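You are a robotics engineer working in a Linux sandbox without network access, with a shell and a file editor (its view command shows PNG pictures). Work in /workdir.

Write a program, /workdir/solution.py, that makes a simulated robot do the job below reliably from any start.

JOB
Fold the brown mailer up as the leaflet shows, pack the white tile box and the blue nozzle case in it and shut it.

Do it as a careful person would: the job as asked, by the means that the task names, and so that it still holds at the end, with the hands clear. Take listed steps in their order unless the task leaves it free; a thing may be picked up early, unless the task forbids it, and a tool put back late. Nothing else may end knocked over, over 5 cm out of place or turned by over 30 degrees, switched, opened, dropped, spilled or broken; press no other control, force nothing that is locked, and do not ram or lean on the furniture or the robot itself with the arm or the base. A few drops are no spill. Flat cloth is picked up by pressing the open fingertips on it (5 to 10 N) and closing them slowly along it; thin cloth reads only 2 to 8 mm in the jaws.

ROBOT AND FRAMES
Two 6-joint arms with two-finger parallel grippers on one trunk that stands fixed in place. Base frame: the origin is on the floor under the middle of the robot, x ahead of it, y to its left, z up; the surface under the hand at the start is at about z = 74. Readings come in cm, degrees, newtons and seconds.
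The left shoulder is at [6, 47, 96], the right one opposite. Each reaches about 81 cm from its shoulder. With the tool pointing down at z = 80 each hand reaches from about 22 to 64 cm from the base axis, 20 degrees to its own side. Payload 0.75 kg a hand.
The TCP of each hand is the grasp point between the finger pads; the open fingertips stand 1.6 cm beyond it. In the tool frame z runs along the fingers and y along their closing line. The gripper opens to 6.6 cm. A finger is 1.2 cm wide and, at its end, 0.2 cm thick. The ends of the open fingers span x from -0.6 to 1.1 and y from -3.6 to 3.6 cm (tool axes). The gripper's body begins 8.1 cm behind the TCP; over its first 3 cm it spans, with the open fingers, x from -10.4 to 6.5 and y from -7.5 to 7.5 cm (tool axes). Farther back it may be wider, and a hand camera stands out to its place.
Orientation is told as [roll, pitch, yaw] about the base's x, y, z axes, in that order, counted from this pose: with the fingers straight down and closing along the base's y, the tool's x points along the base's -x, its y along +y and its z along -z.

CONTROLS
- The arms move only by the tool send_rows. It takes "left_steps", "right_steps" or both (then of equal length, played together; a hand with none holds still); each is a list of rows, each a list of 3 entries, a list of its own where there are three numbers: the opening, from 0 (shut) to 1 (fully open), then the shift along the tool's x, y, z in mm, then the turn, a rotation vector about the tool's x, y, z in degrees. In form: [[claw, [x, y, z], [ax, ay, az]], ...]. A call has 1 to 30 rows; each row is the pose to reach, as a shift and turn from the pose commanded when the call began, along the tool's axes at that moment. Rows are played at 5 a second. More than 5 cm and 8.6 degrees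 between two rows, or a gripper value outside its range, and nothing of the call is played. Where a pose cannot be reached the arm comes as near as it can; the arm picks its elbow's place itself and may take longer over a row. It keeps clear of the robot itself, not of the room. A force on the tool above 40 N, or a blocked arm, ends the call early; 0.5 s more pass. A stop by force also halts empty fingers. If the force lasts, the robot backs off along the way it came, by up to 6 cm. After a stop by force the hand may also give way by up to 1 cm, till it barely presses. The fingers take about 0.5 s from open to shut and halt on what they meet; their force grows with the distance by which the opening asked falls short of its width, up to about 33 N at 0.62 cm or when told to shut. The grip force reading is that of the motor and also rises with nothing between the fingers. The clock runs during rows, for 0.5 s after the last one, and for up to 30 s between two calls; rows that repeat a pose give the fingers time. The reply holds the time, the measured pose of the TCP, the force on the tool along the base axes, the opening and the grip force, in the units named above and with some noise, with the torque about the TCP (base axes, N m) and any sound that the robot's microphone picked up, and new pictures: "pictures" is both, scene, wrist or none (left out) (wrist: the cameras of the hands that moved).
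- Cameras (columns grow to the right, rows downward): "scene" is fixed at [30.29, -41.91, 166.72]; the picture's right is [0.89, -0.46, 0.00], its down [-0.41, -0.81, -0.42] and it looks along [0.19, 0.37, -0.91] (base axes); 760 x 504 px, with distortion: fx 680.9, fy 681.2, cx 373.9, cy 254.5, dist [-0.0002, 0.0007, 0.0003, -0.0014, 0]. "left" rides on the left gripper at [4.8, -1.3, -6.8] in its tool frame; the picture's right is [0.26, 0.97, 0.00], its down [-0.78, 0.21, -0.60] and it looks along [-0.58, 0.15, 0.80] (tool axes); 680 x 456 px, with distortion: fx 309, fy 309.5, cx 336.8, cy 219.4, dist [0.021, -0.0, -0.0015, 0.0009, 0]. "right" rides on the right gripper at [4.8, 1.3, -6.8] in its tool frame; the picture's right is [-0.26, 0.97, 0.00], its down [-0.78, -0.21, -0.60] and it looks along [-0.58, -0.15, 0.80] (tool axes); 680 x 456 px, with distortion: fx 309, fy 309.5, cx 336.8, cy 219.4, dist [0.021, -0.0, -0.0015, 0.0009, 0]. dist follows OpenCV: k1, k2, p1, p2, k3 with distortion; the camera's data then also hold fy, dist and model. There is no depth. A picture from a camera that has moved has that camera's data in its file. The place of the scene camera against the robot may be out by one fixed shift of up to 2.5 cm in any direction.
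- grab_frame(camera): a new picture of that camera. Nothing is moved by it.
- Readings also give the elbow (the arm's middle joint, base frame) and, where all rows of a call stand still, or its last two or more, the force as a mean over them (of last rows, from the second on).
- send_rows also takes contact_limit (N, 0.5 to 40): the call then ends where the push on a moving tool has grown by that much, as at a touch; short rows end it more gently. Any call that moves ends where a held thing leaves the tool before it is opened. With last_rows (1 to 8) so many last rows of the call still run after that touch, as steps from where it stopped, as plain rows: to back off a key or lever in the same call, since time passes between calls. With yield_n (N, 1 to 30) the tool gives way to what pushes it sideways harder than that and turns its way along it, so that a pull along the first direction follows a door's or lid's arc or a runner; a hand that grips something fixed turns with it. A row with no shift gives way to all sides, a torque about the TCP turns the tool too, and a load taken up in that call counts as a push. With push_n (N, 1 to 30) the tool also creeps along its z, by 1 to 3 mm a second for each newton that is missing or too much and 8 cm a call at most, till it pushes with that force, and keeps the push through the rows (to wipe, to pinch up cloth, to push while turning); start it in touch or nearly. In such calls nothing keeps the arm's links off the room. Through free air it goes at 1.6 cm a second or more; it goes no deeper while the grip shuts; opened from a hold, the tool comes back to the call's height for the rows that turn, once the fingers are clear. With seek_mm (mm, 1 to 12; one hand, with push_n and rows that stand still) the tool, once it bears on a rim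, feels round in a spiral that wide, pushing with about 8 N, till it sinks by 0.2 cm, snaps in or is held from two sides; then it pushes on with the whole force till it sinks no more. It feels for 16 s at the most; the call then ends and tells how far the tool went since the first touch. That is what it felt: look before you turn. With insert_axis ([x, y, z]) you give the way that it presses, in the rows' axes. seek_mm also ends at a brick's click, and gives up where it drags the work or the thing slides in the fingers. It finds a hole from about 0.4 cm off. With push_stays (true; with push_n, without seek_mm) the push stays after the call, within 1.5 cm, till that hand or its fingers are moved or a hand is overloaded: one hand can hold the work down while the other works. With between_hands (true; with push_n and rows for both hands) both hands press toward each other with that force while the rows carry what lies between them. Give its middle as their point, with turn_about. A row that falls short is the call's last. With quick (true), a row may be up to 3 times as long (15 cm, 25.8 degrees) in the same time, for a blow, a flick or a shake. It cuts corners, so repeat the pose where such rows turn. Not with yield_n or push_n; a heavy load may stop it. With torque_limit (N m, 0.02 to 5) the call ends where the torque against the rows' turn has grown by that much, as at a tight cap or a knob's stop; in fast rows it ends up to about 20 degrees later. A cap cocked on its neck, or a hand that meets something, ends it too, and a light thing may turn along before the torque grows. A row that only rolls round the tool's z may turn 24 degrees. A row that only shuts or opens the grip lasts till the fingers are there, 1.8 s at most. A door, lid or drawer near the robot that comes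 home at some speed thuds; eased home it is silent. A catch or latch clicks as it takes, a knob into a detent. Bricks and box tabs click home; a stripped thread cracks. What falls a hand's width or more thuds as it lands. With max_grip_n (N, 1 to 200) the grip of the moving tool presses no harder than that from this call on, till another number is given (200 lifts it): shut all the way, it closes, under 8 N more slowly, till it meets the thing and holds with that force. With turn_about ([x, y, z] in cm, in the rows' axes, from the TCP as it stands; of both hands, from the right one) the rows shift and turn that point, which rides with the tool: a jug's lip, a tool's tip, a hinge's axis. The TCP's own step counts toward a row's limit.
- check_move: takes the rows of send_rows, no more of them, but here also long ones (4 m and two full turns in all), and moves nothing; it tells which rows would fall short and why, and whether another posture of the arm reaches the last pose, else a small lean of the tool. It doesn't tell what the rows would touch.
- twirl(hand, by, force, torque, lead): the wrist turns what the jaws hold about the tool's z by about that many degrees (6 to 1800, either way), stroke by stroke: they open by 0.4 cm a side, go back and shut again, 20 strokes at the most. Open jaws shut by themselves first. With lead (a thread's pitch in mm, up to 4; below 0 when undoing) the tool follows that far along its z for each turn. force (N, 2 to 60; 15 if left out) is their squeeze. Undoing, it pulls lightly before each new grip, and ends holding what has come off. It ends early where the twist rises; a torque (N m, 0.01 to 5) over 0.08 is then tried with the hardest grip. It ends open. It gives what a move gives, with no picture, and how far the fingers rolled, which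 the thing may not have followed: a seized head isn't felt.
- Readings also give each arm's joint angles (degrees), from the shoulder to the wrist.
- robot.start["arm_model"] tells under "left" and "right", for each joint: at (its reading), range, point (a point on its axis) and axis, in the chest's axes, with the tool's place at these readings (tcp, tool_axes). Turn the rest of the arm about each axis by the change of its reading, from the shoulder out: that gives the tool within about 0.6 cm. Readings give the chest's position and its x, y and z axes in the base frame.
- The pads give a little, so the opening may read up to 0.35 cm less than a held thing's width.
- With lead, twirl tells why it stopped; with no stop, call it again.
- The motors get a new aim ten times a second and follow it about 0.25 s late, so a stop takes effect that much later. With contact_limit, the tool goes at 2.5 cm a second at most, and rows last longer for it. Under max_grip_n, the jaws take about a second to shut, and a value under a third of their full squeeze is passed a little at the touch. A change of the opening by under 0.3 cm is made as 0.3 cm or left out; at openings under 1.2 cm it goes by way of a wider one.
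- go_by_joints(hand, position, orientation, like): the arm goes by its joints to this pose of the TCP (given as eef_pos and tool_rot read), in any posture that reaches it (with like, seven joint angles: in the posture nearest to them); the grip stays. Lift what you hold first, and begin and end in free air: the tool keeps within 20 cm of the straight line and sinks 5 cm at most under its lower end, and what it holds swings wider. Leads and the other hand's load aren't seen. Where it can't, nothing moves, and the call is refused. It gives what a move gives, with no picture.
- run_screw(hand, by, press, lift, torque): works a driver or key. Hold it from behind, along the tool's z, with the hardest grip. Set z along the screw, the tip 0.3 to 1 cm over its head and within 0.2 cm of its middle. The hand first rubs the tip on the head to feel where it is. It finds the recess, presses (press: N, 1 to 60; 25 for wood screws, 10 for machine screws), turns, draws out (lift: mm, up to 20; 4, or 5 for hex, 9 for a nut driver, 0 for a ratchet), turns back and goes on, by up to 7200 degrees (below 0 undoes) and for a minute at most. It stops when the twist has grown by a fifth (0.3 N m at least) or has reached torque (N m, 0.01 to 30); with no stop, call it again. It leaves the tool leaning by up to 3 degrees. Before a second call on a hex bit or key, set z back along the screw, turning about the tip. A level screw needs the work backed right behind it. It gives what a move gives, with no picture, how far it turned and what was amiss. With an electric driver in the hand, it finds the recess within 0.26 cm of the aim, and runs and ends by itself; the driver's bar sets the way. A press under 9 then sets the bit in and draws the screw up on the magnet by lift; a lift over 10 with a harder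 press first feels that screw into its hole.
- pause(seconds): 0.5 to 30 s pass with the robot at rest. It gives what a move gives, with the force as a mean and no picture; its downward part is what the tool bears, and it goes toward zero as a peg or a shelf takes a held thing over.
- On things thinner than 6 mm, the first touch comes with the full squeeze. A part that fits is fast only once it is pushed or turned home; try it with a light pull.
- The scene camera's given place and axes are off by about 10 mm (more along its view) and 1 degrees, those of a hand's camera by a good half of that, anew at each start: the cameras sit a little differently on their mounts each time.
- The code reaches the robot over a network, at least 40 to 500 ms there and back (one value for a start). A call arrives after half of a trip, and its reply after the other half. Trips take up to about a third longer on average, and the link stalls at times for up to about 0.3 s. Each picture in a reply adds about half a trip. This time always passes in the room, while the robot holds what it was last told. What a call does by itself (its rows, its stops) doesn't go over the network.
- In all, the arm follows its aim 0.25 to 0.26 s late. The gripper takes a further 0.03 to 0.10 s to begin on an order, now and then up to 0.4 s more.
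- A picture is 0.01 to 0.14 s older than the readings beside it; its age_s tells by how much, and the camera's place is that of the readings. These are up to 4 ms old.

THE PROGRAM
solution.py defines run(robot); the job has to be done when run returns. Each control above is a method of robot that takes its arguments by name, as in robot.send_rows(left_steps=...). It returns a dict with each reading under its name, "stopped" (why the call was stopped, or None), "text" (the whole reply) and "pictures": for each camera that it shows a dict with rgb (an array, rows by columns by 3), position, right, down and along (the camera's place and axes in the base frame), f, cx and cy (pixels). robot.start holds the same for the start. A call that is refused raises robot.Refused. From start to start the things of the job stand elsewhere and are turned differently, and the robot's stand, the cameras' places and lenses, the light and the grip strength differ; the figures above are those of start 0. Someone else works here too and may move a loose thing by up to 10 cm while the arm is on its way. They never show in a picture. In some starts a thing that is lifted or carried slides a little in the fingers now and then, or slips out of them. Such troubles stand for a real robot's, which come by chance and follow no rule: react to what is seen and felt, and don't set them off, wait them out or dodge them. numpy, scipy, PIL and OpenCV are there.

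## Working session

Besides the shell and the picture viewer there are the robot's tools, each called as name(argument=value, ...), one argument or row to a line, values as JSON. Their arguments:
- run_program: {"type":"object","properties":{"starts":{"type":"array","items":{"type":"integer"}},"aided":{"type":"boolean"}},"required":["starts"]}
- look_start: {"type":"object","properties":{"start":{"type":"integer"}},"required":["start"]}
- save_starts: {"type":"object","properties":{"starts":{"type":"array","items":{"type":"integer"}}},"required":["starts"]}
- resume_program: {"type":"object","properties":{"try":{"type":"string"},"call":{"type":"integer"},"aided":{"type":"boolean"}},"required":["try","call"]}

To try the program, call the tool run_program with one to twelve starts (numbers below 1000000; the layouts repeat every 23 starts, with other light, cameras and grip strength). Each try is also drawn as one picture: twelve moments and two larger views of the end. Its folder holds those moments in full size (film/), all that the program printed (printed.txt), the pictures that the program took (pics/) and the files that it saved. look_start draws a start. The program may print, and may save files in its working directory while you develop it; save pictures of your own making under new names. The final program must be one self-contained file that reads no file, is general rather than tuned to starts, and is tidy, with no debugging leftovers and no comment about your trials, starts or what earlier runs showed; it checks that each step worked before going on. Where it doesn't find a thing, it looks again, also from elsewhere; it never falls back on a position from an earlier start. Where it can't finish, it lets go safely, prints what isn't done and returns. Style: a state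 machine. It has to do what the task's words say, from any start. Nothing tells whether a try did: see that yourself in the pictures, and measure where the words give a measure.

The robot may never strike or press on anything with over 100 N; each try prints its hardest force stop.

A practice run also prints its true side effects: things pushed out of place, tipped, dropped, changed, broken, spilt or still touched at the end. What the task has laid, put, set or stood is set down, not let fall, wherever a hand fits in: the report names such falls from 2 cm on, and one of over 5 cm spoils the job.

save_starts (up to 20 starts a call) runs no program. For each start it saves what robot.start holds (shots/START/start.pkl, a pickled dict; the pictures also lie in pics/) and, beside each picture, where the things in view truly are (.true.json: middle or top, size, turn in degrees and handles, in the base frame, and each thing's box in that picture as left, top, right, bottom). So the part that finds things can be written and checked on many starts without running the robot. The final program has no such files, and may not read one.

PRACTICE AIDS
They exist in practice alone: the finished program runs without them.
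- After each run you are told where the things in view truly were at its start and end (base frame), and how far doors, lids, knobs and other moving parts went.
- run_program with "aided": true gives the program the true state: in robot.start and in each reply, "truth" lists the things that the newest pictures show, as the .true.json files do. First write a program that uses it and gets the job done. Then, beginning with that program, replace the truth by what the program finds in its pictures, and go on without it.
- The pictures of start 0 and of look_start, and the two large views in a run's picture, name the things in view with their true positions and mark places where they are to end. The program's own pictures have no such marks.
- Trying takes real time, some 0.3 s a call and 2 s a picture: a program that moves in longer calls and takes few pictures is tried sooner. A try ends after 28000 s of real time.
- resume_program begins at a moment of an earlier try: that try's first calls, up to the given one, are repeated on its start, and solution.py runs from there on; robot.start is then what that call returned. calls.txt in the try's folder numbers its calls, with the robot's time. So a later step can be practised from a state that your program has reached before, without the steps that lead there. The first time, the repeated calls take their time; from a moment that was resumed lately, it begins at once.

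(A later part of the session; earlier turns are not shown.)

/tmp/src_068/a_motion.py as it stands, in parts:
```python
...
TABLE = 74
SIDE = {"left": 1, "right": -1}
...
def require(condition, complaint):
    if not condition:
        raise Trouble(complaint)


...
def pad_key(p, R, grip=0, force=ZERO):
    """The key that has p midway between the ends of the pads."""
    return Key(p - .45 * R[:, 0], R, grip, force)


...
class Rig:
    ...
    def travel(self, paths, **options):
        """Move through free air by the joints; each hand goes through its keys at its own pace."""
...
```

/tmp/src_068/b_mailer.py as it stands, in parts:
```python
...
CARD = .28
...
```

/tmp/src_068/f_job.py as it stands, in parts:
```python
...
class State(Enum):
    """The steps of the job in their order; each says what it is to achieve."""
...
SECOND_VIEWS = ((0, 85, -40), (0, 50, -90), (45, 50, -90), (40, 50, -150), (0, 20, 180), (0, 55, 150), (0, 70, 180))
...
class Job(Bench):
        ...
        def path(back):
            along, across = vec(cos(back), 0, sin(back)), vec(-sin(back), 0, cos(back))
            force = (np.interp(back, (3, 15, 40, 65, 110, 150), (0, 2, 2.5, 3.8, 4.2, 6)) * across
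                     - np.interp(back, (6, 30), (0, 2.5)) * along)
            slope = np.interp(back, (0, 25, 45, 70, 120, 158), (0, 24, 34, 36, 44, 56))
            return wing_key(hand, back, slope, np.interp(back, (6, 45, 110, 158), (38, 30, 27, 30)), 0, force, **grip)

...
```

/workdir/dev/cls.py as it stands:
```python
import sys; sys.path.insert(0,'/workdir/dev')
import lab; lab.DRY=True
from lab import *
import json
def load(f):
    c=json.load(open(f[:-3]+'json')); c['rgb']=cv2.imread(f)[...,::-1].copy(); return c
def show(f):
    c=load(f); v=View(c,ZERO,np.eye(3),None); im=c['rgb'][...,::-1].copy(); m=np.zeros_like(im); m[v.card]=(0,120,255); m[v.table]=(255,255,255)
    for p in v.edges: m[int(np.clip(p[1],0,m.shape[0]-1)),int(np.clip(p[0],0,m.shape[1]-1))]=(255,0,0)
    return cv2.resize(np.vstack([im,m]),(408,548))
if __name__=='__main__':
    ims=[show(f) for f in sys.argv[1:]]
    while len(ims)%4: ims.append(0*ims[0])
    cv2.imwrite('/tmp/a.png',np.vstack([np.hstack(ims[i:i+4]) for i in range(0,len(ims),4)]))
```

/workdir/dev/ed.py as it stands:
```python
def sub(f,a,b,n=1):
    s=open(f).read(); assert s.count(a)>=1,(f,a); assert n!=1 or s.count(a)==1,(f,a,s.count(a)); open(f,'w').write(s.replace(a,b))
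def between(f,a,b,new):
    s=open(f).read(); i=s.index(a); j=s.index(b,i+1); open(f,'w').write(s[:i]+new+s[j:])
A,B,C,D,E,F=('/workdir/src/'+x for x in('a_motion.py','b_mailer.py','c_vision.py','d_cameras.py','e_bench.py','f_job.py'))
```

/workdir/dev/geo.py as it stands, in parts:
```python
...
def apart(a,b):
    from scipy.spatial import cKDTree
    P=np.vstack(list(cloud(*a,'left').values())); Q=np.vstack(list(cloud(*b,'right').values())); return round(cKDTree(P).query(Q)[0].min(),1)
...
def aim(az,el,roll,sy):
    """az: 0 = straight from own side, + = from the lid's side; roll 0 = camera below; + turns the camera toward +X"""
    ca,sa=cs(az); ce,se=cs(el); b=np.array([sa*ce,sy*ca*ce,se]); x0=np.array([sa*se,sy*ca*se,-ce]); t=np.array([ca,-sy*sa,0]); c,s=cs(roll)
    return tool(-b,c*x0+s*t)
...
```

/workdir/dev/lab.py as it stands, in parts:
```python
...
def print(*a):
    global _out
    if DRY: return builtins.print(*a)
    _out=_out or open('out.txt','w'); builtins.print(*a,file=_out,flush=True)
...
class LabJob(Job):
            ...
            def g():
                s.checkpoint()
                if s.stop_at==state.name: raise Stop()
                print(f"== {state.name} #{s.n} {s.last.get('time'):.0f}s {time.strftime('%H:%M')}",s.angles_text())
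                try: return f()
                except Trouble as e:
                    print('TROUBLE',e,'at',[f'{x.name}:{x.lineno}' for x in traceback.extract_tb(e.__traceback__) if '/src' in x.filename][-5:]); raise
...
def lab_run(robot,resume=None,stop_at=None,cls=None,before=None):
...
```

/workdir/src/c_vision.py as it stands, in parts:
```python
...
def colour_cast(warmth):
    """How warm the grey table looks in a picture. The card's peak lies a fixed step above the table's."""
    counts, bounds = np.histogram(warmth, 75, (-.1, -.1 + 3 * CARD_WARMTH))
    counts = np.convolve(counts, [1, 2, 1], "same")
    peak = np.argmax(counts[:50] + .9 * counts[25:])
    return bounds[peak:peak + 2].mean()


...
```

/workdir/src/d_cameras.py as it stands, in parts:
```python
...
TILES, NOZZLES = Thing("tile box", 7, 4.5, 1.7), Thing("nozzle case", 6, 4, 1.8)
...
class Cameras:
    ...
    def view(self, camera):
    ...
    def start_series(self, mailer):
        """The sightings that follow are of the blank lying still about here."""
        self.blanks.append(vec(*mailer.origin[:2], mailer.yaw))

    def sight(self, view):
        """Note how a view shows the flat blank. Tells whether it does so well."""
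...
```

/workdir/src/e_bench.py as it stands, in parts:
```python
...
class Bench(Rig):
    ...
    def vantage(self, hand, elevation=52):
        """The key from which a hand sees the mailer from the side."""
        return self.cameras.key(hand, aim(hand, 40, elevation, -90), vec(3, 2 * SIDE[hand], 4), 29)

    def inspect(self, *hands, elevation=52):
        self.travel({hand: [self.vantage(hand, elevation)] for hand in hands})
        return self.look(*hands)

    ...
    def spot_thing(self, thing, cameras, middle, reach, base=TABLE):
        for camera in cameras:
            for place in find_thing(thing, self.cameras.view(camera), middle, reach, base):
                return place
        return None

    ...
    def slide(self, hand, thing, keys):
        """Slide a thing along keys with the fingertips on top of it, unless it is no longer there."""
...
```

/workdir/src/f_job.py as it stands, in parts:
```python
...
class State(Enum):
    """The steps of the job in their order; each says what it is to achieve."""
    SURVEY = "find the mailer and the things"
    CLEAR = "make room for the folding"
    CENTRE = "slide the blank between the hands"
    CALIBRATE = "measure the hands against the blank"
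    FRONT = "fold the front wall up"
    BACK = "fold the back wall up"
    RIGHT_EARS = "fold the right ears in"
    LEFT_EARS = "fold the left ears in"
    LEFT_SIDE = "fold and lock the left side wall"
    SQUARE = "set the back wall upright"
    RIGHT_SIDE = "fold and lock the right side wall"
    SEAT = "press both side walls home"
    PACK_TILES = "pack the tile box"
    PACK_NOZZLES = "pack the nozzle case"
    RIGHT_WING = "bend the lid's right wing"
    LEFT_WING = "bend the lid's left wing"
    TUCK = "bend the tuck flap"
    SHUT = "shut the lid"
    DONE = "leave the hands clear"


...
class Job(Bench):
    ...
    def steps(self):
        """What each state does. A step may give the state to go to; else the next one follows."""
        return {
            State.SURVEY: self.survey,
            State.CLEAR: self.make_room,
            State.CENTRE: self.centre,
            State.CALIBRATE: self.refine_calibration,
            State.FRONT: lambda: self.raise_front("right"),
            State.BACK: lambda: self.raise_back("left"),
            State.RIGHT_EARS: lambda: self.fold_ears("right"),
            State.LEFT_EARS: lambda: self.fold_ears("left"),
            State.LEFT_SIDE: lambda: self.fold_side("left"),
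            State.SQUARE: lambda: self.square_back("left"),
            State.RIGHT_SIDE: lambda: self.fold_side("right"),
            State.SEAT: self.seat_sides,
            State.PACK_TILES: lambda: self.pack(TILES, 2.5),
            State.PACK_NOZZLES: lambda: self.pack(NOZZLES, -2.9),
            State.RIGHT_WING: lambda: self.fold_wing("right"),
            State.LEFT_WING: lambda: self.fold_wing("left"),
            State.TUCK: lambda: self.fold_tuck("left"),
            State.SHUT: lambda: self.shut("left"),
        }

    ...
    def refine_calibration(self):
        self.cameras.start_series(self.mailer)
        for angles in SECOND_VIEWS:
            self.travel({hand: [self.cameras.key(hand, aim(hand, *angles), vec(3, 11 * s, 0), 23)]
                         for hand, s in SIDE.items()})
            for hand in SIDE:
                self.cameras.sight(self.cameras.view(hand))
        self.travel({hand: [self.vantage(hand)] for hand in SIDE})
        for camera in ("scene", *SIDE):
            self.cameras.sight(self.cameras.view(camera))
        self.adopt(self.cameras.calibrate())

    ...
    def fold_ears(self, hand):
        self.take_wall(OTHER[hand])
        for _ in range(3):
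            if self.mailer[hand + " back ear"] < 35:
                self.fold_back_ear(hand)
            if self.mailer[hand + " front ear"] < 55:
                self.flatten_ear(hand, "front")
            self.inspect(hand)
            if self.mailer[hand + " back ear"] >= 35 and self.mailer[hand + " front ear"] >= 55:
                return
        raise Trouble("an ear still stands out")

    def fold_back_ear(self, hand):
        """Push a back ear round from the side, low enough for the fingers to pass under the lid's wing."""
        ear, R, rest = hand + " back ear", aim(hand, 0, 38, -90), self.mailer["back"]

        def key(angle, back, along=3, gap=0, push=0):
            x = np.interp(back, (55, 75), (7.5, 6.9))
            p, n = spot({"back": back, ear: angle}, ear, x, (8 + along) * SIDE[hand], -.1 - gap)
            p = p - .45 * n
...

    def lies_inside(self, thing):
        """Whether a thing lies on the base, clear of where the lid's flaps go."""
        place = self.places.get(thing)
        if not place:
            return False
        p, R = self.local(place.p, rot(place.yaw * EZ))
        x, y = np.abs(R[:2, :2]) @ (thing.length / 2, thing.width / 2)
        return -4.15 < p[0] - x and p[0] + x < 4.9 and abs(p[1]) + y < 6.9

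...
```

View /tmp/a.png

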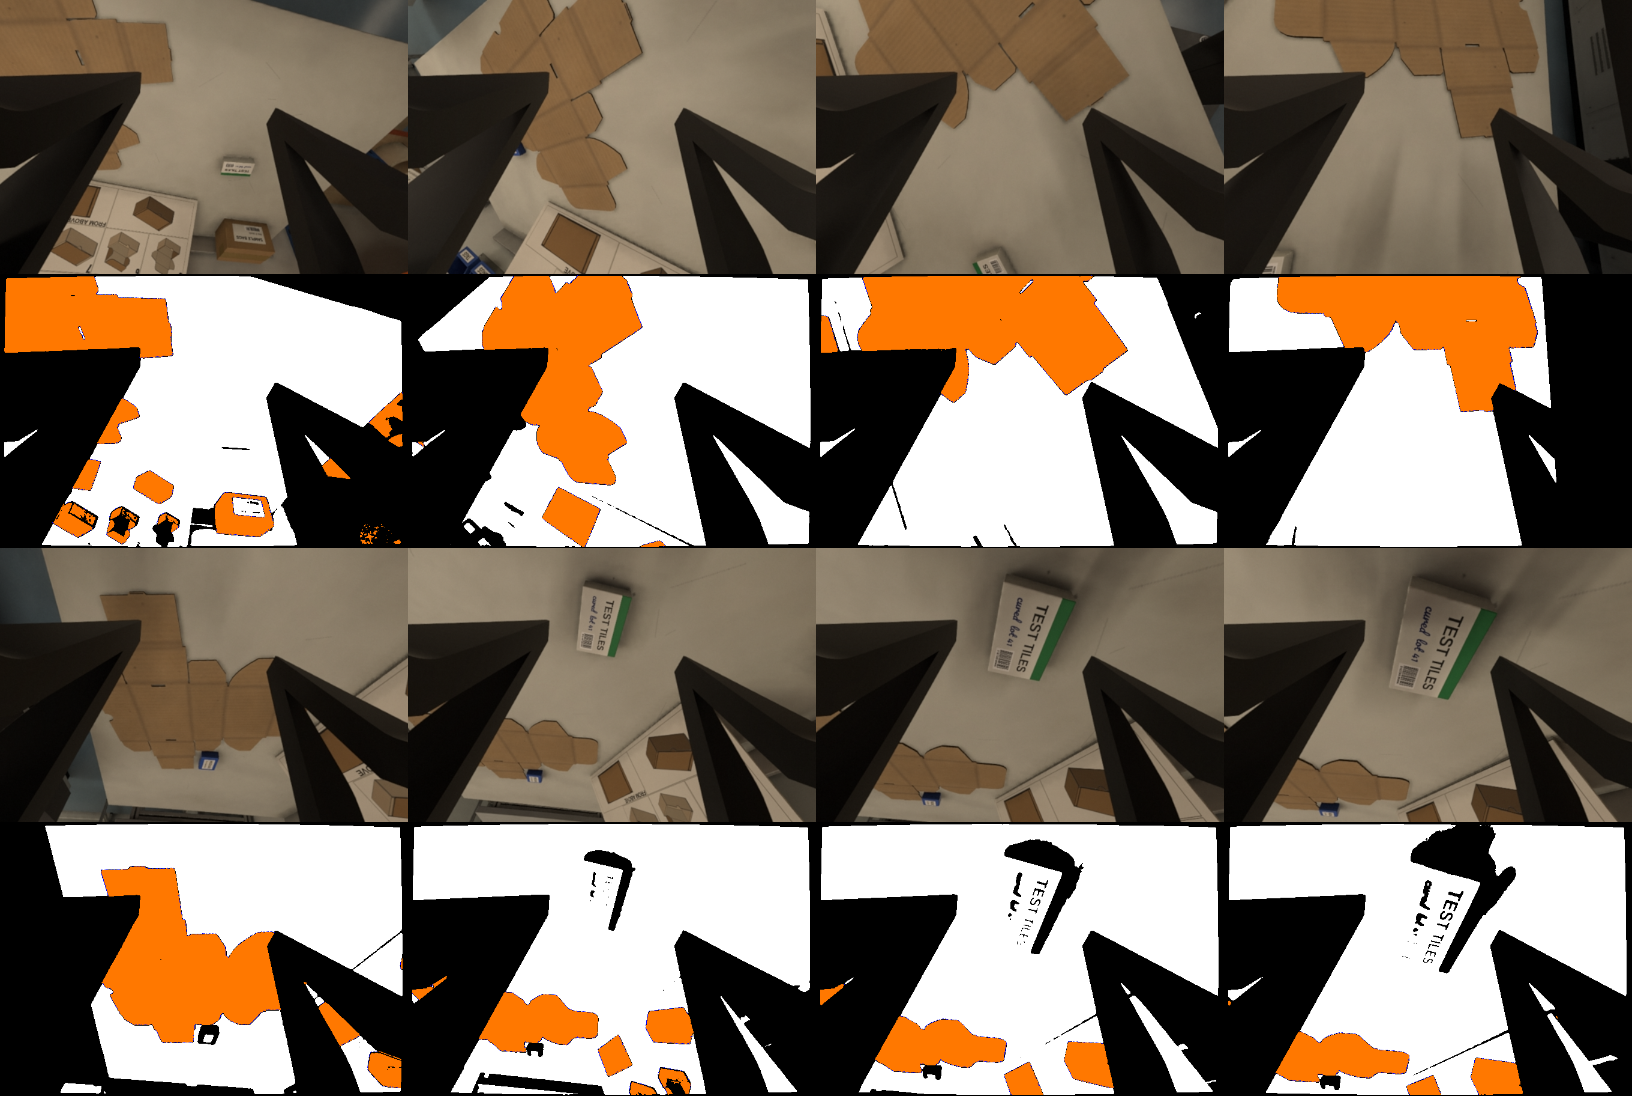

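```bash
cd /workdir && ls runs | tail -40 | tr '\n' ' '; cat > /tmp/castcheck.py <<'EOF'
import sys; sys.path.insert(0,'/workdir/dev')
import lab; lab.DRY=True
from lab import *
def cast(f):
    rgb=cv2.imread(f)[...,::-1]
    red, green, blue = cv2.split(cv2.GaussianBlur(rgb.astype(np.float32), (0, 0), .8))
    total = red + green + blue + 20
    warmth=(red-blue)/total
    return colour_cast(warmth[total>.52*np.percentile(total,90)])
for d in sys.argv[1:]:
    o=d
    for c in('scene','left','right'):
        fs=sorted(glob.glob(f'{d}/pics/*_{c}.png')); 
        if c=='scene': fs=fs[::4]
        v=np.array([cast(f) for f in fs]); m=np.median(v)
        o+=f' | {c[0]} {m:.3f} [{v.min()-m:.3f} {v.max()-m:.3f}] '+' '.join(os.path.basename(f)[:3] for f,x in zip(fs,v) if abs(x-m)>.02)
    print(o)
EOF
time python3 /tmp/castcheck.py runs/068_* runs/069_*
```

```text
061_start38 061_start42 061_start44 061_start45 062_start37 063_start37 064_start31 065_start42 066_start27 067_start37 068_start100 068_start101 068_start102 068_start103 068_start104 068_start105 068_start106 068_start107 068_start108 068_start109 068_start110 068_start111 069_start112 069_start113 069_start114 069_start115 069_start116 069_start117 069_start118 069_start119 069_start120 069_start121 069_start122 069_start130 070_start113 070_start119 072_start119 073_start119 074_start119 075_start119 runs/068_start100 | s 0.043 [-0.005 0.000]  | l 0.023 [0.000 0.005]  | r 0.032 [-0.005 0.000] 
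runs/068_start101 | s 0.038 [0.000 0.000]  | l 0.032 [0.000 0.000]  | r 0.007 [0.000 0.005] 
runs/068_start102 | s -0.002 [0.000 0.000]  | l 0.012 [0.000 0.005]  | r -0.007 [0.000 0.005] 
runs/068_start103 | s -0.007 [0.000 0.000]  | l 0.018 [-0.005 0.000]  | r -0.007 [0.000 0.005] 
runs/068_start104 | s 0.027 [0.000 0.000]  | l 0.018 [0.000 0.005]  | r 0.007 [0.000 0.005] 
runs/068_start105 | s 0.023 [0.000 0.000]  | l 0.043 [0.000 0.005]  | r 0.027 [0.000 0.005] 
runs/068_start106 | s 0.027 [0.000 0.000]  | l 0.038 [0.000 0.005]  | r 0.018 [0.000 0.005] 
runs/068_start107 | s 0.012 [0.000 0.000]  | l 0.067 [-0.110 0.000] 000 | r 0.067 [-0.005 0.000] 
runs/068_start108 | s 0.032 [0.000 0.000]  | l 0.053 [-0.005 0.000]  | r 0.032 [0.000 0.000] 
runs/068_start109 | s 0.053 [-0.005 0.000]  | l 0.047 [0.000 0.000]  | r 0.067 [-0.005 0.000] 
runs/068_start110 | s 0.032 [-0.005 0.000]  | l 0.027 [-0.005 0.000]  | r 0.018 [0.000 0.005] 
runs/068_start111 | s 0.018 [0.000 0.000]  | l 0.018 [-0.005 0.000]  | r 0.002 [0.000 0.005] 
runs/069_start112 | s 0.027 [0.000 0.005]  | l 0.023 [-0.005 0.000]  | r 0.047 [0.000 0.005] 
runs/069_start113 | s 0.043 [0.000 0.000]  | l 0.093 [-0.005 0.000]  | r 0.038 [-0.005 0.000] 
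runs/069_start114 | s 0.027 [0.000 0.000]  | l 0.047 [-0.005 0.000]  | r 0.038 [0.000 0.005] 
runs/069_start115 | s 0.023 [0.000 0.000]  | l 0.047 [-0.005 0.000]  | r 0.073 [0.000 0.005] 
runs/069_start116 | s 0.038 [-0.005 0.000]  | l 0.023 [0.000 0.005]  | r 0.043 [-0.005 0.000] 
runs/069_start117 | s 0.053 [0.000 0.000]  | l 0.053 [-0.005 0.000]  | r 0.032 [-0.005 0.000] 
runs/069_start118 | s 0.053 [-0.005 0.000]  | l 0.043 [0.000 0.000]  | r 0.078 [-0.005 0.000] 
runs/069_start119 | s 0.038 [0.000 0.000]  | l 0.062 [0.000 0.000]  | r 0.027 [0.000 0.000] 
runs/069_start120 | s 0.023 [0.000 0.000]  | l 0.007 [0.000 0.000]  | r 0.032 [-0.005 0.000] 
runs/069_start121 | s 0.038 [0.000 0.000]  | l 0.043 [0.000 0.005]  | r 0.038 [0.000 0.005] 
runs/069_start122 | s 0.012 [0.000 0.000]  | l 0.018 [0.000 0.000]  | r 0.032 [-0.005 0.000] 
runs/069_start130 | s 0.067 [0.000 0.000]  | l 0.047 [0.000 0.000]  | r 0.067 [0.000 0.005] 
real	0m56.942s
user	0m46.775s
sys	0m8.907s
```

```bash
cd /workdir && sleep 100; python3 /tmp/castcheck.py shots/9?? | cut -c1-150
```

```text
shots/900 | s 0.012 [0.000 0.000]  | l 0.012 [0.000 0.000]  | r 0.023 [0.000 0.000] 
shots/901 | s 0.002 [0.000 0.000]  | l -0.018 [0.000 0.000]  | r 0.002 [0.000 0.000] 
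shots/902 | s 0.027 [0.000 0.000]  | l 0.047 [0.000 0.000]  | r 0.032 [0.000 0.000] 
shots/903 | s -0.023 [0.000 0.000]  | l 0.002 [0.000 0.000]  | r -0.023 [0.000 0.000] 
shots/904 | s 0.007 [0.000 0.000]  | l -0.002 [0.000 0.000]  | r 0.023 [0.000 0.000] 
shots/905 | s 0.062 [0.000 0.000]  | l 0.053 [0.000 0.000]  | r 0.057 [0.000 0.000] 
shots/906 | s 0.012 [0.000 0.000]  | l 0.023 [0.000 0.000]  | r 0.002 [0.000 0.000] 
shots/907 | s 0.038 [0.000 0.000]  | l 0.053 [0.000 0.000]  | r 0.053 [0.000 0.000] 
shots/908 | s 0.023 [0.000 0.000]  | l 0.032 [0.000 0.000]  | r 0.032 [0.000 0.000] 
shots/909 | s 0.027 [0.000 0.000]  | l 0.038 [0.000 0.000]  | r 0.053 [0.000 0.000] 
shots/910 | s 0.027 [0.000 0.000]  | l 0.027 [0.000 0.000]  | r 0.027 [0.000 0.000] 
shots/911 | s 0.007 [0.000 0.000]  | l -0.023 [0.000 0.000]  | r -0.012 [0.000 0.000] 
shots/912 | s 0.032 [0.000 0.000]  | l -0.093 [0.000 0.000]  | r 0.057 [0.000 0.000] 
shots/913 | s 0.038 [0.000 0.000]  | l 0.007 [0.000 0.000]  | r 0.018 [0.000 0.000] 
shots/914 | s 0.023 [0.000 0.000]  | l -0.018 [0.000 0.000]  | r 0.043 [0.000 0.000] 
shots/915 | s 0.043 [0.000 0.000]  | l 0.018 [0.000 0.000]  | r 0.038 [0.000 0.000] 
shots/916 | s 0.047 [0.000 0.000]  | l 0.047 [0.000 0.000]  | r 0.047 [0.000 0.000] 
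shots/917 | s 0.043 [0.000 0.000]  | l 0.027 [0.000 0.000]  | r 0.043 [0.000 0.000] 
shots/918 | s 0.012 [0.000 0.000]  | l 0.038 [0.000 0.000]  | r 0.023 [0.000 0.000] 
shots/919 | s 0.012 [0.000 0.000]  | l 0.023 [0.000 0.000]  | r 0.043 [0.000 0.000] 
```

```bash
cd /workdir && python3 dev/cls.py runs/068_start107/pics/000_left.png shots/912/pics/000_left.png shots/914/pics/000_left.png shots/911/pics/000_left.png
```

```text
(no output)
```

View /tmp/a.png

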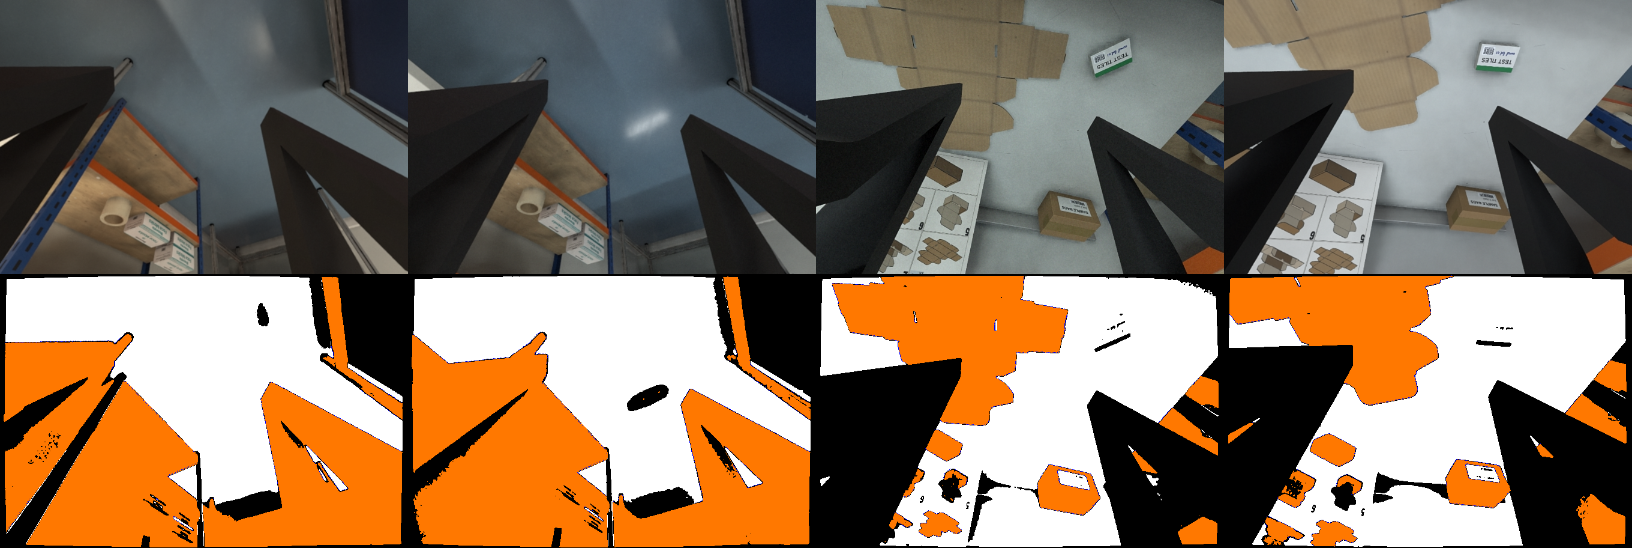

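```bash
cd /workdir && python3 - <<'EOF'
import sys; sys.path.insert(0,'dev')
from ed import *
sub(F,'''    RIGHT_WING = "bend the lid's right wing"
''','''    CHECK_CONTENTS = "see that both things lie clear of the lid's flaps"
    RIGHT_WING = "bend the lid's right wing"
''')
sub(F,'''            State.RIGHT_WING: lambda''','''            State.CHECK_CONTENTS: self.check_contents,
            State.RIGHT_WING: lambda''')
sub(F,'''        self.cameras.start_series(self.mailer)
        for angles in SECOND_VIEWS:''','''        self.cameras.start_series(self.mailer)
        sightings = Counter()
        for angles in SECOND_VIEWS:''')
sub(F,'''            for hand in SIDE:
                self.cameras.sight(self.cameras.view(hand))
        self.travel({hand: [self.vantage(hand)] for hand in SIDE})
''','''            for hand in SIDE:
                sightings[hand] += self.cameras.sight(self.cameras.view(hand))
        require(min(sightings.values()) >= 3, "a hand's camera does not show the blank well")
        self.travel({hand: [self.vantage(hand)] for hand in SIDE})
''')
sub(F,'and abs(p[1]) + y < 6.9','and abs(p[1]) + y < 6.2')
sub(F,'''        self.inspect(hand)
        self.places[thing] = self.spot_thing(thing, (hand, "scene"), self.origin, 9, TABLE + CARD)
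        require(self.lies_inside(thing), "it does not lie well in the mailer")
''','''        self.inspect(hand)
        self.spot_inside(thing, hand)
        require(self.lies_inside(thing), "it does not lie well in the mailer")

    def check_contents(self):
        self.inspect(*SIDE)
        for thing, state in ((TILES, State.PACK_TILES), (NOZZLES, State.PACK_NOZZLES)):
            self.spot_inside(thing, *SIDE)
            if not self.lies_inside(thing):
                return state
        return None
''')
sub(F,'''    def lies_inside(self, thing):''','''    def spot_inside(self, thing, *hands):
        self.places[thing] = self.spot_thing(thing, (*hands, "scene"), self.origin, 9, TABLE + CARD)

    def lies_inside(self, thing):''')
EOF
grep -h "SPOT.*pack:" runs/06[01]_*/out.txt runs/070*/out.txt | cut -c1-140 | head -70; sed -n 355,375p runs/069_start119/calls.txt | cut -c1-200
```

```text
SPOT #331 p92-92 pack:584 tile box [36.63  3.09 74.28] 0 err[ 0.03 -0.01] 0
SPOT #361 p103-103 pack:584 nozzle case [36.72 -2.4  74.28] 180 err[ 0.02 -0.2 ] 0
SPOT #340 p87-87 pack:584 tile box [36.85  2.85 74.28] 0 err[-0.05 -0.05] 0
SPOT #369 p98-98 pack:584 nozzle case [36.67 -2.81 74.28] 180 err[-0.03 -0.01] 0
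SPOT #309 p82-82 pack:584 tile box [36.88  1.46 74.28] 180 err[-0.02 -0.04] -1
SPOT #335 p93-93 pack:584 nozzle case [36.56 -4.41 74.28] 2 err[-0.04 -0.01] -0
SPOT #352 p91-91 pack:584 tile box [37.14  3.17 74.28] 179 err[-0.26  0.07] -0
SPOT #382 p102-102 pack:584 nozzle case [36.17 -2.72 74.28] 180 err[-0.33  0.18] 0
SPOT #339 p92-92 pack:584 tile box [37.    2.05 74.28] 1 err[0.5  0.15] -0
SPOT #369 p103-103 pack:584 nozzle case [36.76 -3.61 74.28] 2 err[0.36 0.09] -0
SPOT #334 p87-87 pack:584 tile box [37.26  2.01 74.28] 178 err[-0.24  0.21] -0
SPOT #363 p98-98 pack:584 nozzle case [36.71 -3.94 74.28] 177 err[-0.29  0.16] -1
SPOT #365 p93-93 pack:584 tile box [36.85  2.63 74.28] 2 err[-0.15 -0.07] 0
SPOT #395 p104-104 pack:584 nozzle case [36.92 -2.95 74.28] 3 err[-0.18 -0.05] -0
SPOT #407 p115-115 pack:584 tile box [37.12  3.05 74.28] 179 err[0.02 0.15] 0
SPOT #437 p126-126 pack:584 nozzle case [36.65 -2.67 74.28] 179 err[-0.05  0.23] 0
SPOT #356 p92-92 pack:584 tile box [36.93  0.27 74.28] 180 err[ 0.43 -0.03] -1
SPOT #385 p103-103 pack:584 nozzle case [36.74 -5.52 74.28] 180 err[ 0.44 -0.02] -1
SPOT #351 p92-92 pack:584 tile box [36.73  1.85 74.28] 178 err[0.33 0.25] -0
SPOT #381 p103-103 pack:584 nozzle case [35.99 -3.73 74.28] 177 err[0.19 0.17] 0
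SPOT #350 p92-92 pack:584 tile box [36.93  2.16 74.28] 178 err[ 0.33 -0.34] -0
SPOT #380 p103-103 pack:584 nozzle case [37.05 -3.91 74.28] 179 err[ 0.35 -0.31] 1
SPOT #332 p83-83 pack:584 tile box [37.1   1.69 74.28] 179 err[ 0.1  -0.01] -0
SPOT #361 p94-94 pack:584 nozzle case [36.91 -4.5  74.28] 179 err[0.01 0.  ] -0
SPOT #309 p80-80 pack:598 tile box [37.11  2.21 74.28] 2 err[-0.19  0.01] 1
SPOT #347 p95-95 pack:598 nozzle case [36.66 -3.23 74.28] 2 err[-0.24  0.07] -0
355 601.2 s grab_frame
356 605.5 s send_rows
357 605.7 s grab_frame
358 606.1 s grab_frame
359 607.7 s grab_frame
360 608.8 s send_rows
361 610.0 s send_rows
362 611.1 s send_rows
363 612.3 s send_rows
364 614.1 s send_rows
365 615.6 s send_rows
366 617.6 s send_rows
367 619.6 s send_rows
368 622.4 s send_rows
369 622.7 s grab_frame
370 623.1 s grab_frame
371 624.8 s grab_frame
372 628.1 s send_rows
373 628.4 s grab_frame
374 632.3 s send_rows
375 633.7 s send_rows
```

```bash
cd /workdir && cat > solution.py <<'EOF'
import sys; sys.path.insert(0,'/workdir/dev')
from lab import *
def before(g):
    g.inspect('left','right')
    for thing,hand,to in((TILES,'left',(.4,5.2)),(NOZZLES,'right',(-1.2,-5.2))):
        g.spot_inside(thing,hand)
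        lies=g.axes.T@(g.places[thing].p-g.origin)
        g.slide(hand,thing,[pad_key(vec(*p,CARD+thing.height),aim(hand,0,80,180)) for p in(lies[:2],to)])
        g.inspect(hand); g.spot_inside(thing,hand)
    g.state=State.CHECK_CONTENTS
def run(robot): lab_run(robot,resume=('070_start119',347),before=before)
EOF
```

```text
(no output)
```

resume_program(
  try="070_start119",
  call=347,
  aided=true,
)

```text
start 119: the program ran to its end; ended at 873 s after 153 calls; force stops 0; side effects: none; picture: runs/076_start119/film.png
truly, at the start (base frame, cm): brown mailer middle [38.1, -17.0, 74.1], turned -98.0 degrees; white tile box middle [50.1, 10.6, 74.8], turned -98.0 degrees; brown mailer inside top [38.5, -17.1, 74.3], turned -98.0 degrees; blue nozzle case middle [51.2, -37.6, 74.9], turned -77.0 degrees; brown mailer right inner wall middle [35.5, -34.9, 74.1], turned to -0.0 degrees (shut 90.0, open 0.0); brown mailer right wall top middle [35.9, -31.6, 74.1], turned to -0.0 degrees (shut 90.0, open 0.0); brown mailer right outer wall middle [36.4, -28.3, 74.1], turned to -0.0 degrees (shut 90.0, open 0.0); brown mailer right back ear middle [44.1, -28.0, 74.1], turned to 0.0 degrees (shut 90.0, open 0.0); brown mailer left inner wall middle [40.8, 0.9, 74.1], turned to -0.0 degrees (shut 90.0, open 0.0); brown mailer left wall top middle [40.3, -2.4, 74.1], turned to -0.0 degrees (shut 90.0, open 0.0); brown mailer left front ear middle [32.2, -6.0, 74.1], turned to -0.0 degrees (shut 90.0, open 0.0); brown mailer left outer wall middle [39.8, -5.7, 74.1], turned to -0.0 degrees (shut 90.0, open 0.0); brown mailer right lid wing middle [51.8, -28.6, 74.1], turned to 0.0 degrees (shut 90.0, open 0.0); brown mailer right front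 ear middle [29.2, -25.8, 74.1], turned to -0.0 degrees (shut 90.0, open 0.0); brown mailer left back ear middle [47.1, -8.2, 74.1], turned to 0.0 degrees (shut 90.0, open 0.0); brown mailer back wall middle [45.8, -18.2, 74.1], turned to -0.0 degrees (shut 90.0, open 0.0)
truly, at the end (base frame, cm): brown mailer middle [36.3, -0.4, 74.1], turned -93.0 degrees; brown mailer right wall top middle [35.9, -8.4, 80.3], turned to 90.3 degrees (shut 90.0, open 0.0); brown mailer left wall top middle [36.8, 7.6, 80.3], turned to 81.8 degrees (shut 90.0, open 0.0); brown mailer right outer wall middle [35.8, -8.8, 77.2], turned to 89.5 degrees (shut 90.0, open 0.0); brown mailer right lid wing middle [36.1, -7.6, 77.8], turned to 90.6 degrees (shut 90.0, open 0.0); brown mailer right inner wall middle [35.9, -8.0, 77.3], turned to 89.0 degrees (shut 90.0, open 0.0); brown mailer left outer wall middle [36.8, 7.9, 77.2], turned to 89.6 degrees (shut 90.0, open 0.0); brown mailer left inner wall middle [36.8, 7.2, 77.4], turned to 97.5 degrees (shut 90.0, open 0.0); brown mailer left lid wing middle [37.0, 6.6, 77.8], turned to 93.8 degrees (shut 90.0, open 0.0); brown mailer lid middle [36.4, -0.4, 80.0], turned to 91.5 degrees (shut 90.0, open 0.0); brown mailer front wall middle [31.7, -0.1, 77.2], turned to 89.2 degrees (shut 90.0, open 0.0); brown mailer tuck flap middle [32.0, -0.1, 77.1], turned to 88.1 degrees (shut 90.0, open 0.0); brown mailer back wall middle [40.9, -0.7, 77.2], turned to 91.2 degrees (shut 90.0, open 0.0)
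truly, parts that move: brown mailer right inner wall turns from 90 (shut) to 0 (open) degrees: -0 at the start, -0 to 119 on the way, 89 at the end; brown mailer right wall top turns from 90 (shut) to 0 (open) degrees: -0 at the start, -0 to 98.9 on the way, 90.3 at the end; brown mailer right outer wall turns from 90 (shut) to 0 (open) degrees: -0 at the start, -0 to 90.4 on the way, 89.5 at the end; brown mailer right back ear turns from 90 (shut) to 0 (open) degrees: 0 at the start, -17.4 to 172 on the way, 89.4 at the end; brown mailer left inner wall turns from 90 (shut) to 0 (open) degrees: -0 at the start, -0 to 118.3 on the way, 97.5 at the end; brown mailer left wall top turns from 90 (shut) to 0 (open) degrees: -0 at the start, -0 to 99.9 on the way, 81.8 at the end; brown mailer left front ear turns from 90 (shut) to 0 (open) degrees: -0 at the start, -0.7 to 172 on the way, 89.4 at the end; brown mailer left outer wall turns from 90 (shut) to 0 (open) degrees: -0 at the start, -0 to 90.5 on the way, 89.6 at the end
```

```bash
cd /workdir; grep -n 'SPOT\|^==\|TROUBLE\|slide' runs/076_start119/out.txt | cut -c1-220 | head -60; cat runs/076_start119/printed.txt
```

```text
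3:SPOT #353 p3-4 spot_inside:582 tile box [37.    2.36 74.28] 2 err[-0.2   0.06] -0
4: #354 602s slide:242 |l[0.5 3.1 9.8] d[-0.1 -0.2 -0.1] F[-7 11  2] w0.0 |err[-0.2  0.1] 1 lI=98 lP=82 B=89 F=91 L=-45 lW=17
5:SPOT #355 p5-5 slide:243 tile box [36.96  2.24 74.28] 2 err[-0.24 -0.06] -0
6: #356 607s slide:246 |l[0.6 5.9 1.9] d[0.2 0.2 0. ] F[  7 -11   2] w0.0 |err[-0.2 -2.5] 4 lI=98 lP=82 B=89 F=91 L=-45 lW=17
7: #357 609s slide:247 |l[0.6 5.8 9.7] d[ 0.2  0.1 -0.2] F[ 2 -1 -7] w0.0 |err[-0.1 -2.6] 3 lI=98 lP=82 B=89 F=91 L=-45 lW=17
10:SPOT #361 p8-8 spot_inside:582 tile box [37.01  4.92 74.28] 179 err[-0.19  0.02] 0
11:SPOT #362 p9-9 spot_inside:582 nozzle case [36.39 -0.61 74.28] 179 err[-0.21  0.09] 0
12: #363 621s slide:242 |r[ 0.2 -2.9  9.9] d[ 0.1  0.3 -0.1] F[ -8 -11   1] w0.0 |err[-0.3 -0. ] 0 lI=98 lP=82 B=89 F=91 L=-45 lW=17
13:SPOT #364 p10-10 slide:243 nozzle case [36.35 -0.61 74.28] 179 err[-0.25  0.09] 0
14: #365 626s slide:246 |r[-0.9 -5.7  2.1] d[ 0.3 -0.1  0.1] F[ 8 11  3] w0.0 |err[0.  0.7] -1 lI=98 lP=82 B=89 F=91 L=-45 lW=17
15: #366 628s slide:247 |r[-1.  -5.9  9.7] d[ 0.2 -0.2 -0.3] F[ 2  3 -6] w0.0 |err[0.  0.8] -1 lI=98 lP=82 B=89 F=91 L=-45 lW=17
18:SPOT #371 p13-14 spot_inside:582 nozzle case [35.3  -3.15 74.28] 179 err[-0.3   0.05] 0
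19:== CHECK_CONTENTS #371 632s 04:21 lI=98 lP=82 B=89? F=91? L=-45 lW=17
22:SPOT #377 p18-19 spot_inside:582<check_contents:611 tile box [36.64  4.24 74.28] 1 err[-0.26  0.04] -0
23:SPOT #378 p20-20 spot_inside:582<check_contents:611 nozzle case [35.32 -3.21 74.28] 179 err[-0.28 -0.01] 0
24:== PACK_NOZZLES #378 636s 04:21 lI=98 lP=82 B=89? F=91? L=-45 lW=17
25: #379 644s slide:242<pack:602 |r[-0.8 -5.   9.8] d[-0.1  0.  -0.2] F[ 0 -1  4] w0.0 |err[-0.3  0.1] 0 lI=98? lP=82 B=89 F=91 L=-45 lW=17
26:SPOT #380 p21-21 slide:243<pack:602 nozzle case [35.3  -3.13 74.28] 179 err[-0.3   0.07] -0
27: #381 648s slide:246<pack:602 |r[ 0.4 -3.2  2.1] d[0.  0.1 0.1] F[ -7 -12   9] w0.0 |err[-0.3  0. ] 0 lI=98 lP=82 B=89 F=91 L=-45 lW=17?
28: #382 650s slide:247<pack:602 |r[ 0.2 -3.4  9.6] d[-0.2 -0.  -0.4] F[ 1  2 -7] w0.0 |err[-0.3  0.1] 0 lI=98? lP=82 B=89 F=91 L=-45 lW=17
31:SPOT #386 p24-24 spot_inside:582<pack:605 nozzle case [36.57 -1.36 74.28] 179 err[-0.23  0.04] -0
32:== CHECK_CONTENTS #386 655s 04:22 lI=98 lP=82 B=89? F=91? L=-45 lW=17
35:SPOT #392 p28-29 spot_inside:582<check_contents:611 tile box [36.63  4.24 74.28] 1 err[-0.27  0.04] -0
36:SPOT #393 p30-30 spot_inside:582<check_contents:611 nozzle case [36.59 -1.47 74.28] 179 err[-0.21 -0.07] -0
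37:== RIGHT_WING #393 658s 04:22 lI=98 lP=82 B=89? F=91? L=-45 lW=17
61:== LEFT_WING #419 712s 04:25 lI=98 lP=82 rW=91 B=90 F=90 L=-45 lW=17
90:== TUCK #450 774s 04:27 lI=98 lP=82? rW=91 B=90 F=90 L=-41 lW=94
109:== SHUT #470 820s 04:30 lI=98 lP=82 rW=91 B=91 F=90 L=10 lW=94 T=52
139:== END #500 872.8s DONE tries {'PACK_NOZZLES': 2, 'RIGHT_WING': 2, 'CHECK_CONTENTS': 2} lI=98 lP=82 rW=91 B=91 F=89 L=92 lW=94 T=88 cpu 20 rss 165 04:32
```

```bash
cd /workdir && cat dev/geo.py | head -60; python3 - <<'EOF'
import sys; sys.path.insert(0,'/workdir/dev')
import lab; lab.DRY=True
from lab import *
import geo
for el in (74,68,62):
  for hand in SIDE:
    other=OTHER[hand]
    top=pad_key(vec(0,7.85*SIDE[other],6.35),aim(other,0,el,-90))
    print(el,hand,[ (y,geo.apart(top[:3],pad_key(vec(.4,y*SIDE[hand],z),aim(hand,0,80,180))[:3])) for y in(0,2.5,5) for z in (2,10)])
EOF
```

```text
import numpy as np, cv2, pickle
from kin import *
np.set_printoptions(precision=2,suppress=True,linewidth=170)
def cs(a): return np.cos(np.radians(a)),np.sin(np.radians(a))
def arc(cx,cy,r,a0,a1,n): return [(cx+r*np.cos(a),cy+r*np.sin(a)) for a in np.radians(np.linspace(a0,a1,n))]
def rect(x0,x1,y0,y1): return [(x0,y0),(x1,y0),(x1,y1),(x0,y1)]
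def sym(h): return h+[(x,-y) for x,y in h[::-1]]
PAN={'base':(None,None,None,rect(-4.64,4.64,-8.33,8.33)),
 'F':('base',(-4.64,0),(-1,0),sym(arc(-10.7,0,1.1,15,90,4)+[(-10.7,8),(-4.64,8)])),
 'B':('base',(4.64,0),(1,0),rect(4.64,10.75,-8,8)),
 'L':('B',(10.75,0),(1,0),rect(10.75,19.7,-7.2,7.2)),
 'T':('L',(19.7,0),(1,0),sym([(19.7,6.7)]+arc(22.9,4.4,2.3,90,0,5)))}
for n,s in(('l',1),('r',-1)):
    m=lambda P,sx=1:[(sx*x,s*y) for x,y in P]
    ear=[(4.95,8),(10.55,8),(10.45,9.7),(8.9,12.2),(5.3,12.2),(4.95,11.9)]
    PAN[n+'FE']=('F',(0,8*s),(0,s),m(ear,-1)); PAN[n+'BE']=('B',(0,8*s),(0,s),m(ear))
    PAN[n+'W']=('L',(0,7.2*s),(0,s),m([(10.95,7.2),(11.6,9.2),(13,11),(14.9,12.3),(17.2,12.3),(19.1,7.2)]))
    PAN[n+'O']=('base',(0,8.33*s),(0,s),m(rect(-4.78,4.78,8.33,14.43)))
    PAN[n+'P']=(n+'O',(0,14.43*s),(0,s),m(rect(-4.38,4.38,14.43,15.1)))
    PAN[n+'I']=(n+'P',(0,15.1*s),(0,s),m([(-4.35,15.1),(4.35,15.1),(4.05,21.05),(-4.05,21.05)]))
def frames(A):
    T={}
    for n,(par,pt,d,_) in PAN.items():
        if par is None: T[n]=(np.eye(3),np.zeros(3)); continue
        R,t=T[par]; Q=rod(np.array([d[1],-d[0],0.]),np.radians(A.get(n,0))); p=np.array([*pt,.14]); T[n]=(R@Q,t+R@(p-Q@p))
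    return T
def on(A,n,x,y,z=.14): R,t=frames(A)[n]; return R@[x,y,z]+t
DT={}
for n,v in PAN.items():
    im=np.full((700,700),255,np.uint8); cv2.fillPoly(im,[np.round((np.array(v[3])+35)*10).astype(np.int32)],0); DT[n]=cv2.distanceTransform(im,cv2.DIST_L2,5)/10
def blk(x0,x1,y0,y1,b0,b1,d=.6):
    g=[np.linspace(a,b,max(2,int(abs(b-a)/d)+1)) for a,b in((x0,x1),(y0,y1),(-b0,-b1))]; P=np.stack(np.meshgrid(*g,indexing='ij'),-1)
    k=np.ones(P.shape[:3],bool); k[1:-1,1:-1,1:-1]=0; return P[k]
def fing():
    o=[]
    for b in np.arange(0,9.7,.35):
        u=min(b/7,1); o.append(blk(-.1-2.7*u,1+1.3*u,0,.25+2.45*u,b,b+.01,.4))
    return np.vstack(o)
FG=fing()
def parts(g,hand):
    w=3.3*g; cy=-1.3 if hand=='left' else 1.3; f=FG+[0,w,0]; near=FG[:,2]>-1.3
    P={'tip+':f[near],'tip-':f[near]*[1,-1,1],'f+':f[~near],'f-':f[~near]*[1,-1,1],'rail':blk(-3.3,3.3,-7.6,7.6,9.7,12.3),'cam':blk(3.5,6.3,cy-1.4,cy+1.4,7.8,10.5),
       'mount':blk(-10.6,-4,-2.2,2.2,11,15.5),'body':blk(-3.3,3.3,-3.5,3.5,12.3,24,1.)}
    return P
def cloud(p,R,g,hand): return {k:v@R.T+p for k,v in parts(g,hand).items()}
def clear(p,R,g,hand,A,lim=1.0):
    T=frames(A); out={}
    for k,P in cloud(p,R,g,hand).items():
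        if P[:,2].min()<lim and k[:3]!='tip': out[k+'/table']=round(P[:,2].min(),1)
        for n,(Q,t) in T.items():
            if n=='base' or (abs(Q[2,2]-1)<1e-6 and abs(t[2])<1e-6): continue
            U=(P-t)@Q; ij=np.clip(np.round((U[:,:2]+35)*10).astype(int),0,699); d=DT[n][ij[:,1],ij[:,0]]; dz=U[:,2]-.14
            D=np.hypot(d,np.maximum(np.abs(dz)-.14,0)); m=D.min()
            if m<lim:
                z=dz[d==0]
                if len(z) and z.min()<.14 and z.max()>-.14: m=-min(z.max()+.14,.14-z.min())
                out[k+'/'+n]=round(m,1)
    return out
def apart(a,b):
    from scipy.spatial import cKDTree
74 left [(0, np.float64(3.0)), (0, np.float64(0.2)), (2.5, np.float64(4.8)), (2.5, np.float64(1.5)), (5, np.float64(6.1)), (5, np.float64(3.9))]
74 right [(0, np.float64(3.0)), (0, np.float64(0.2)), (2.5, np.float64(4.8)), (2.5, np.float64(1.5)), (5, np.float64(6.1)), (5, np.float64(3.9))]
68 left [(0, np.float64(3.4)), (0, np.float64(0.3)), (2.5, np.float64(5.7)), (2.5, np.float64(2.6)), (5, np.float64(7.3)), (5, np.float64(5.1))]
68 right [(0, np.float64(3.4)), (0, np.float64(0.3)), (2.5, np.float64(5.7)), (2.5, np.float64(2.6)), (5, np.float64(7.3)), (5, np.float64(5.1))]
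62 left [(0, np.float64(3.8)), (0, np.float64(1.3)), (2.5, np.float64(6.3)), (2.5, np.float64(3.8)), (5, np.float64(8.5)), (5, np.float64(6.3))]
62 right [(0, np.float64(3.8)), (0, np.float64(1.3)), (2.5, np.float64(6.3)), (2.5, np.float64(3.8)), (5, np.float64(8.5)), (5, np.float64(6.3))]
```

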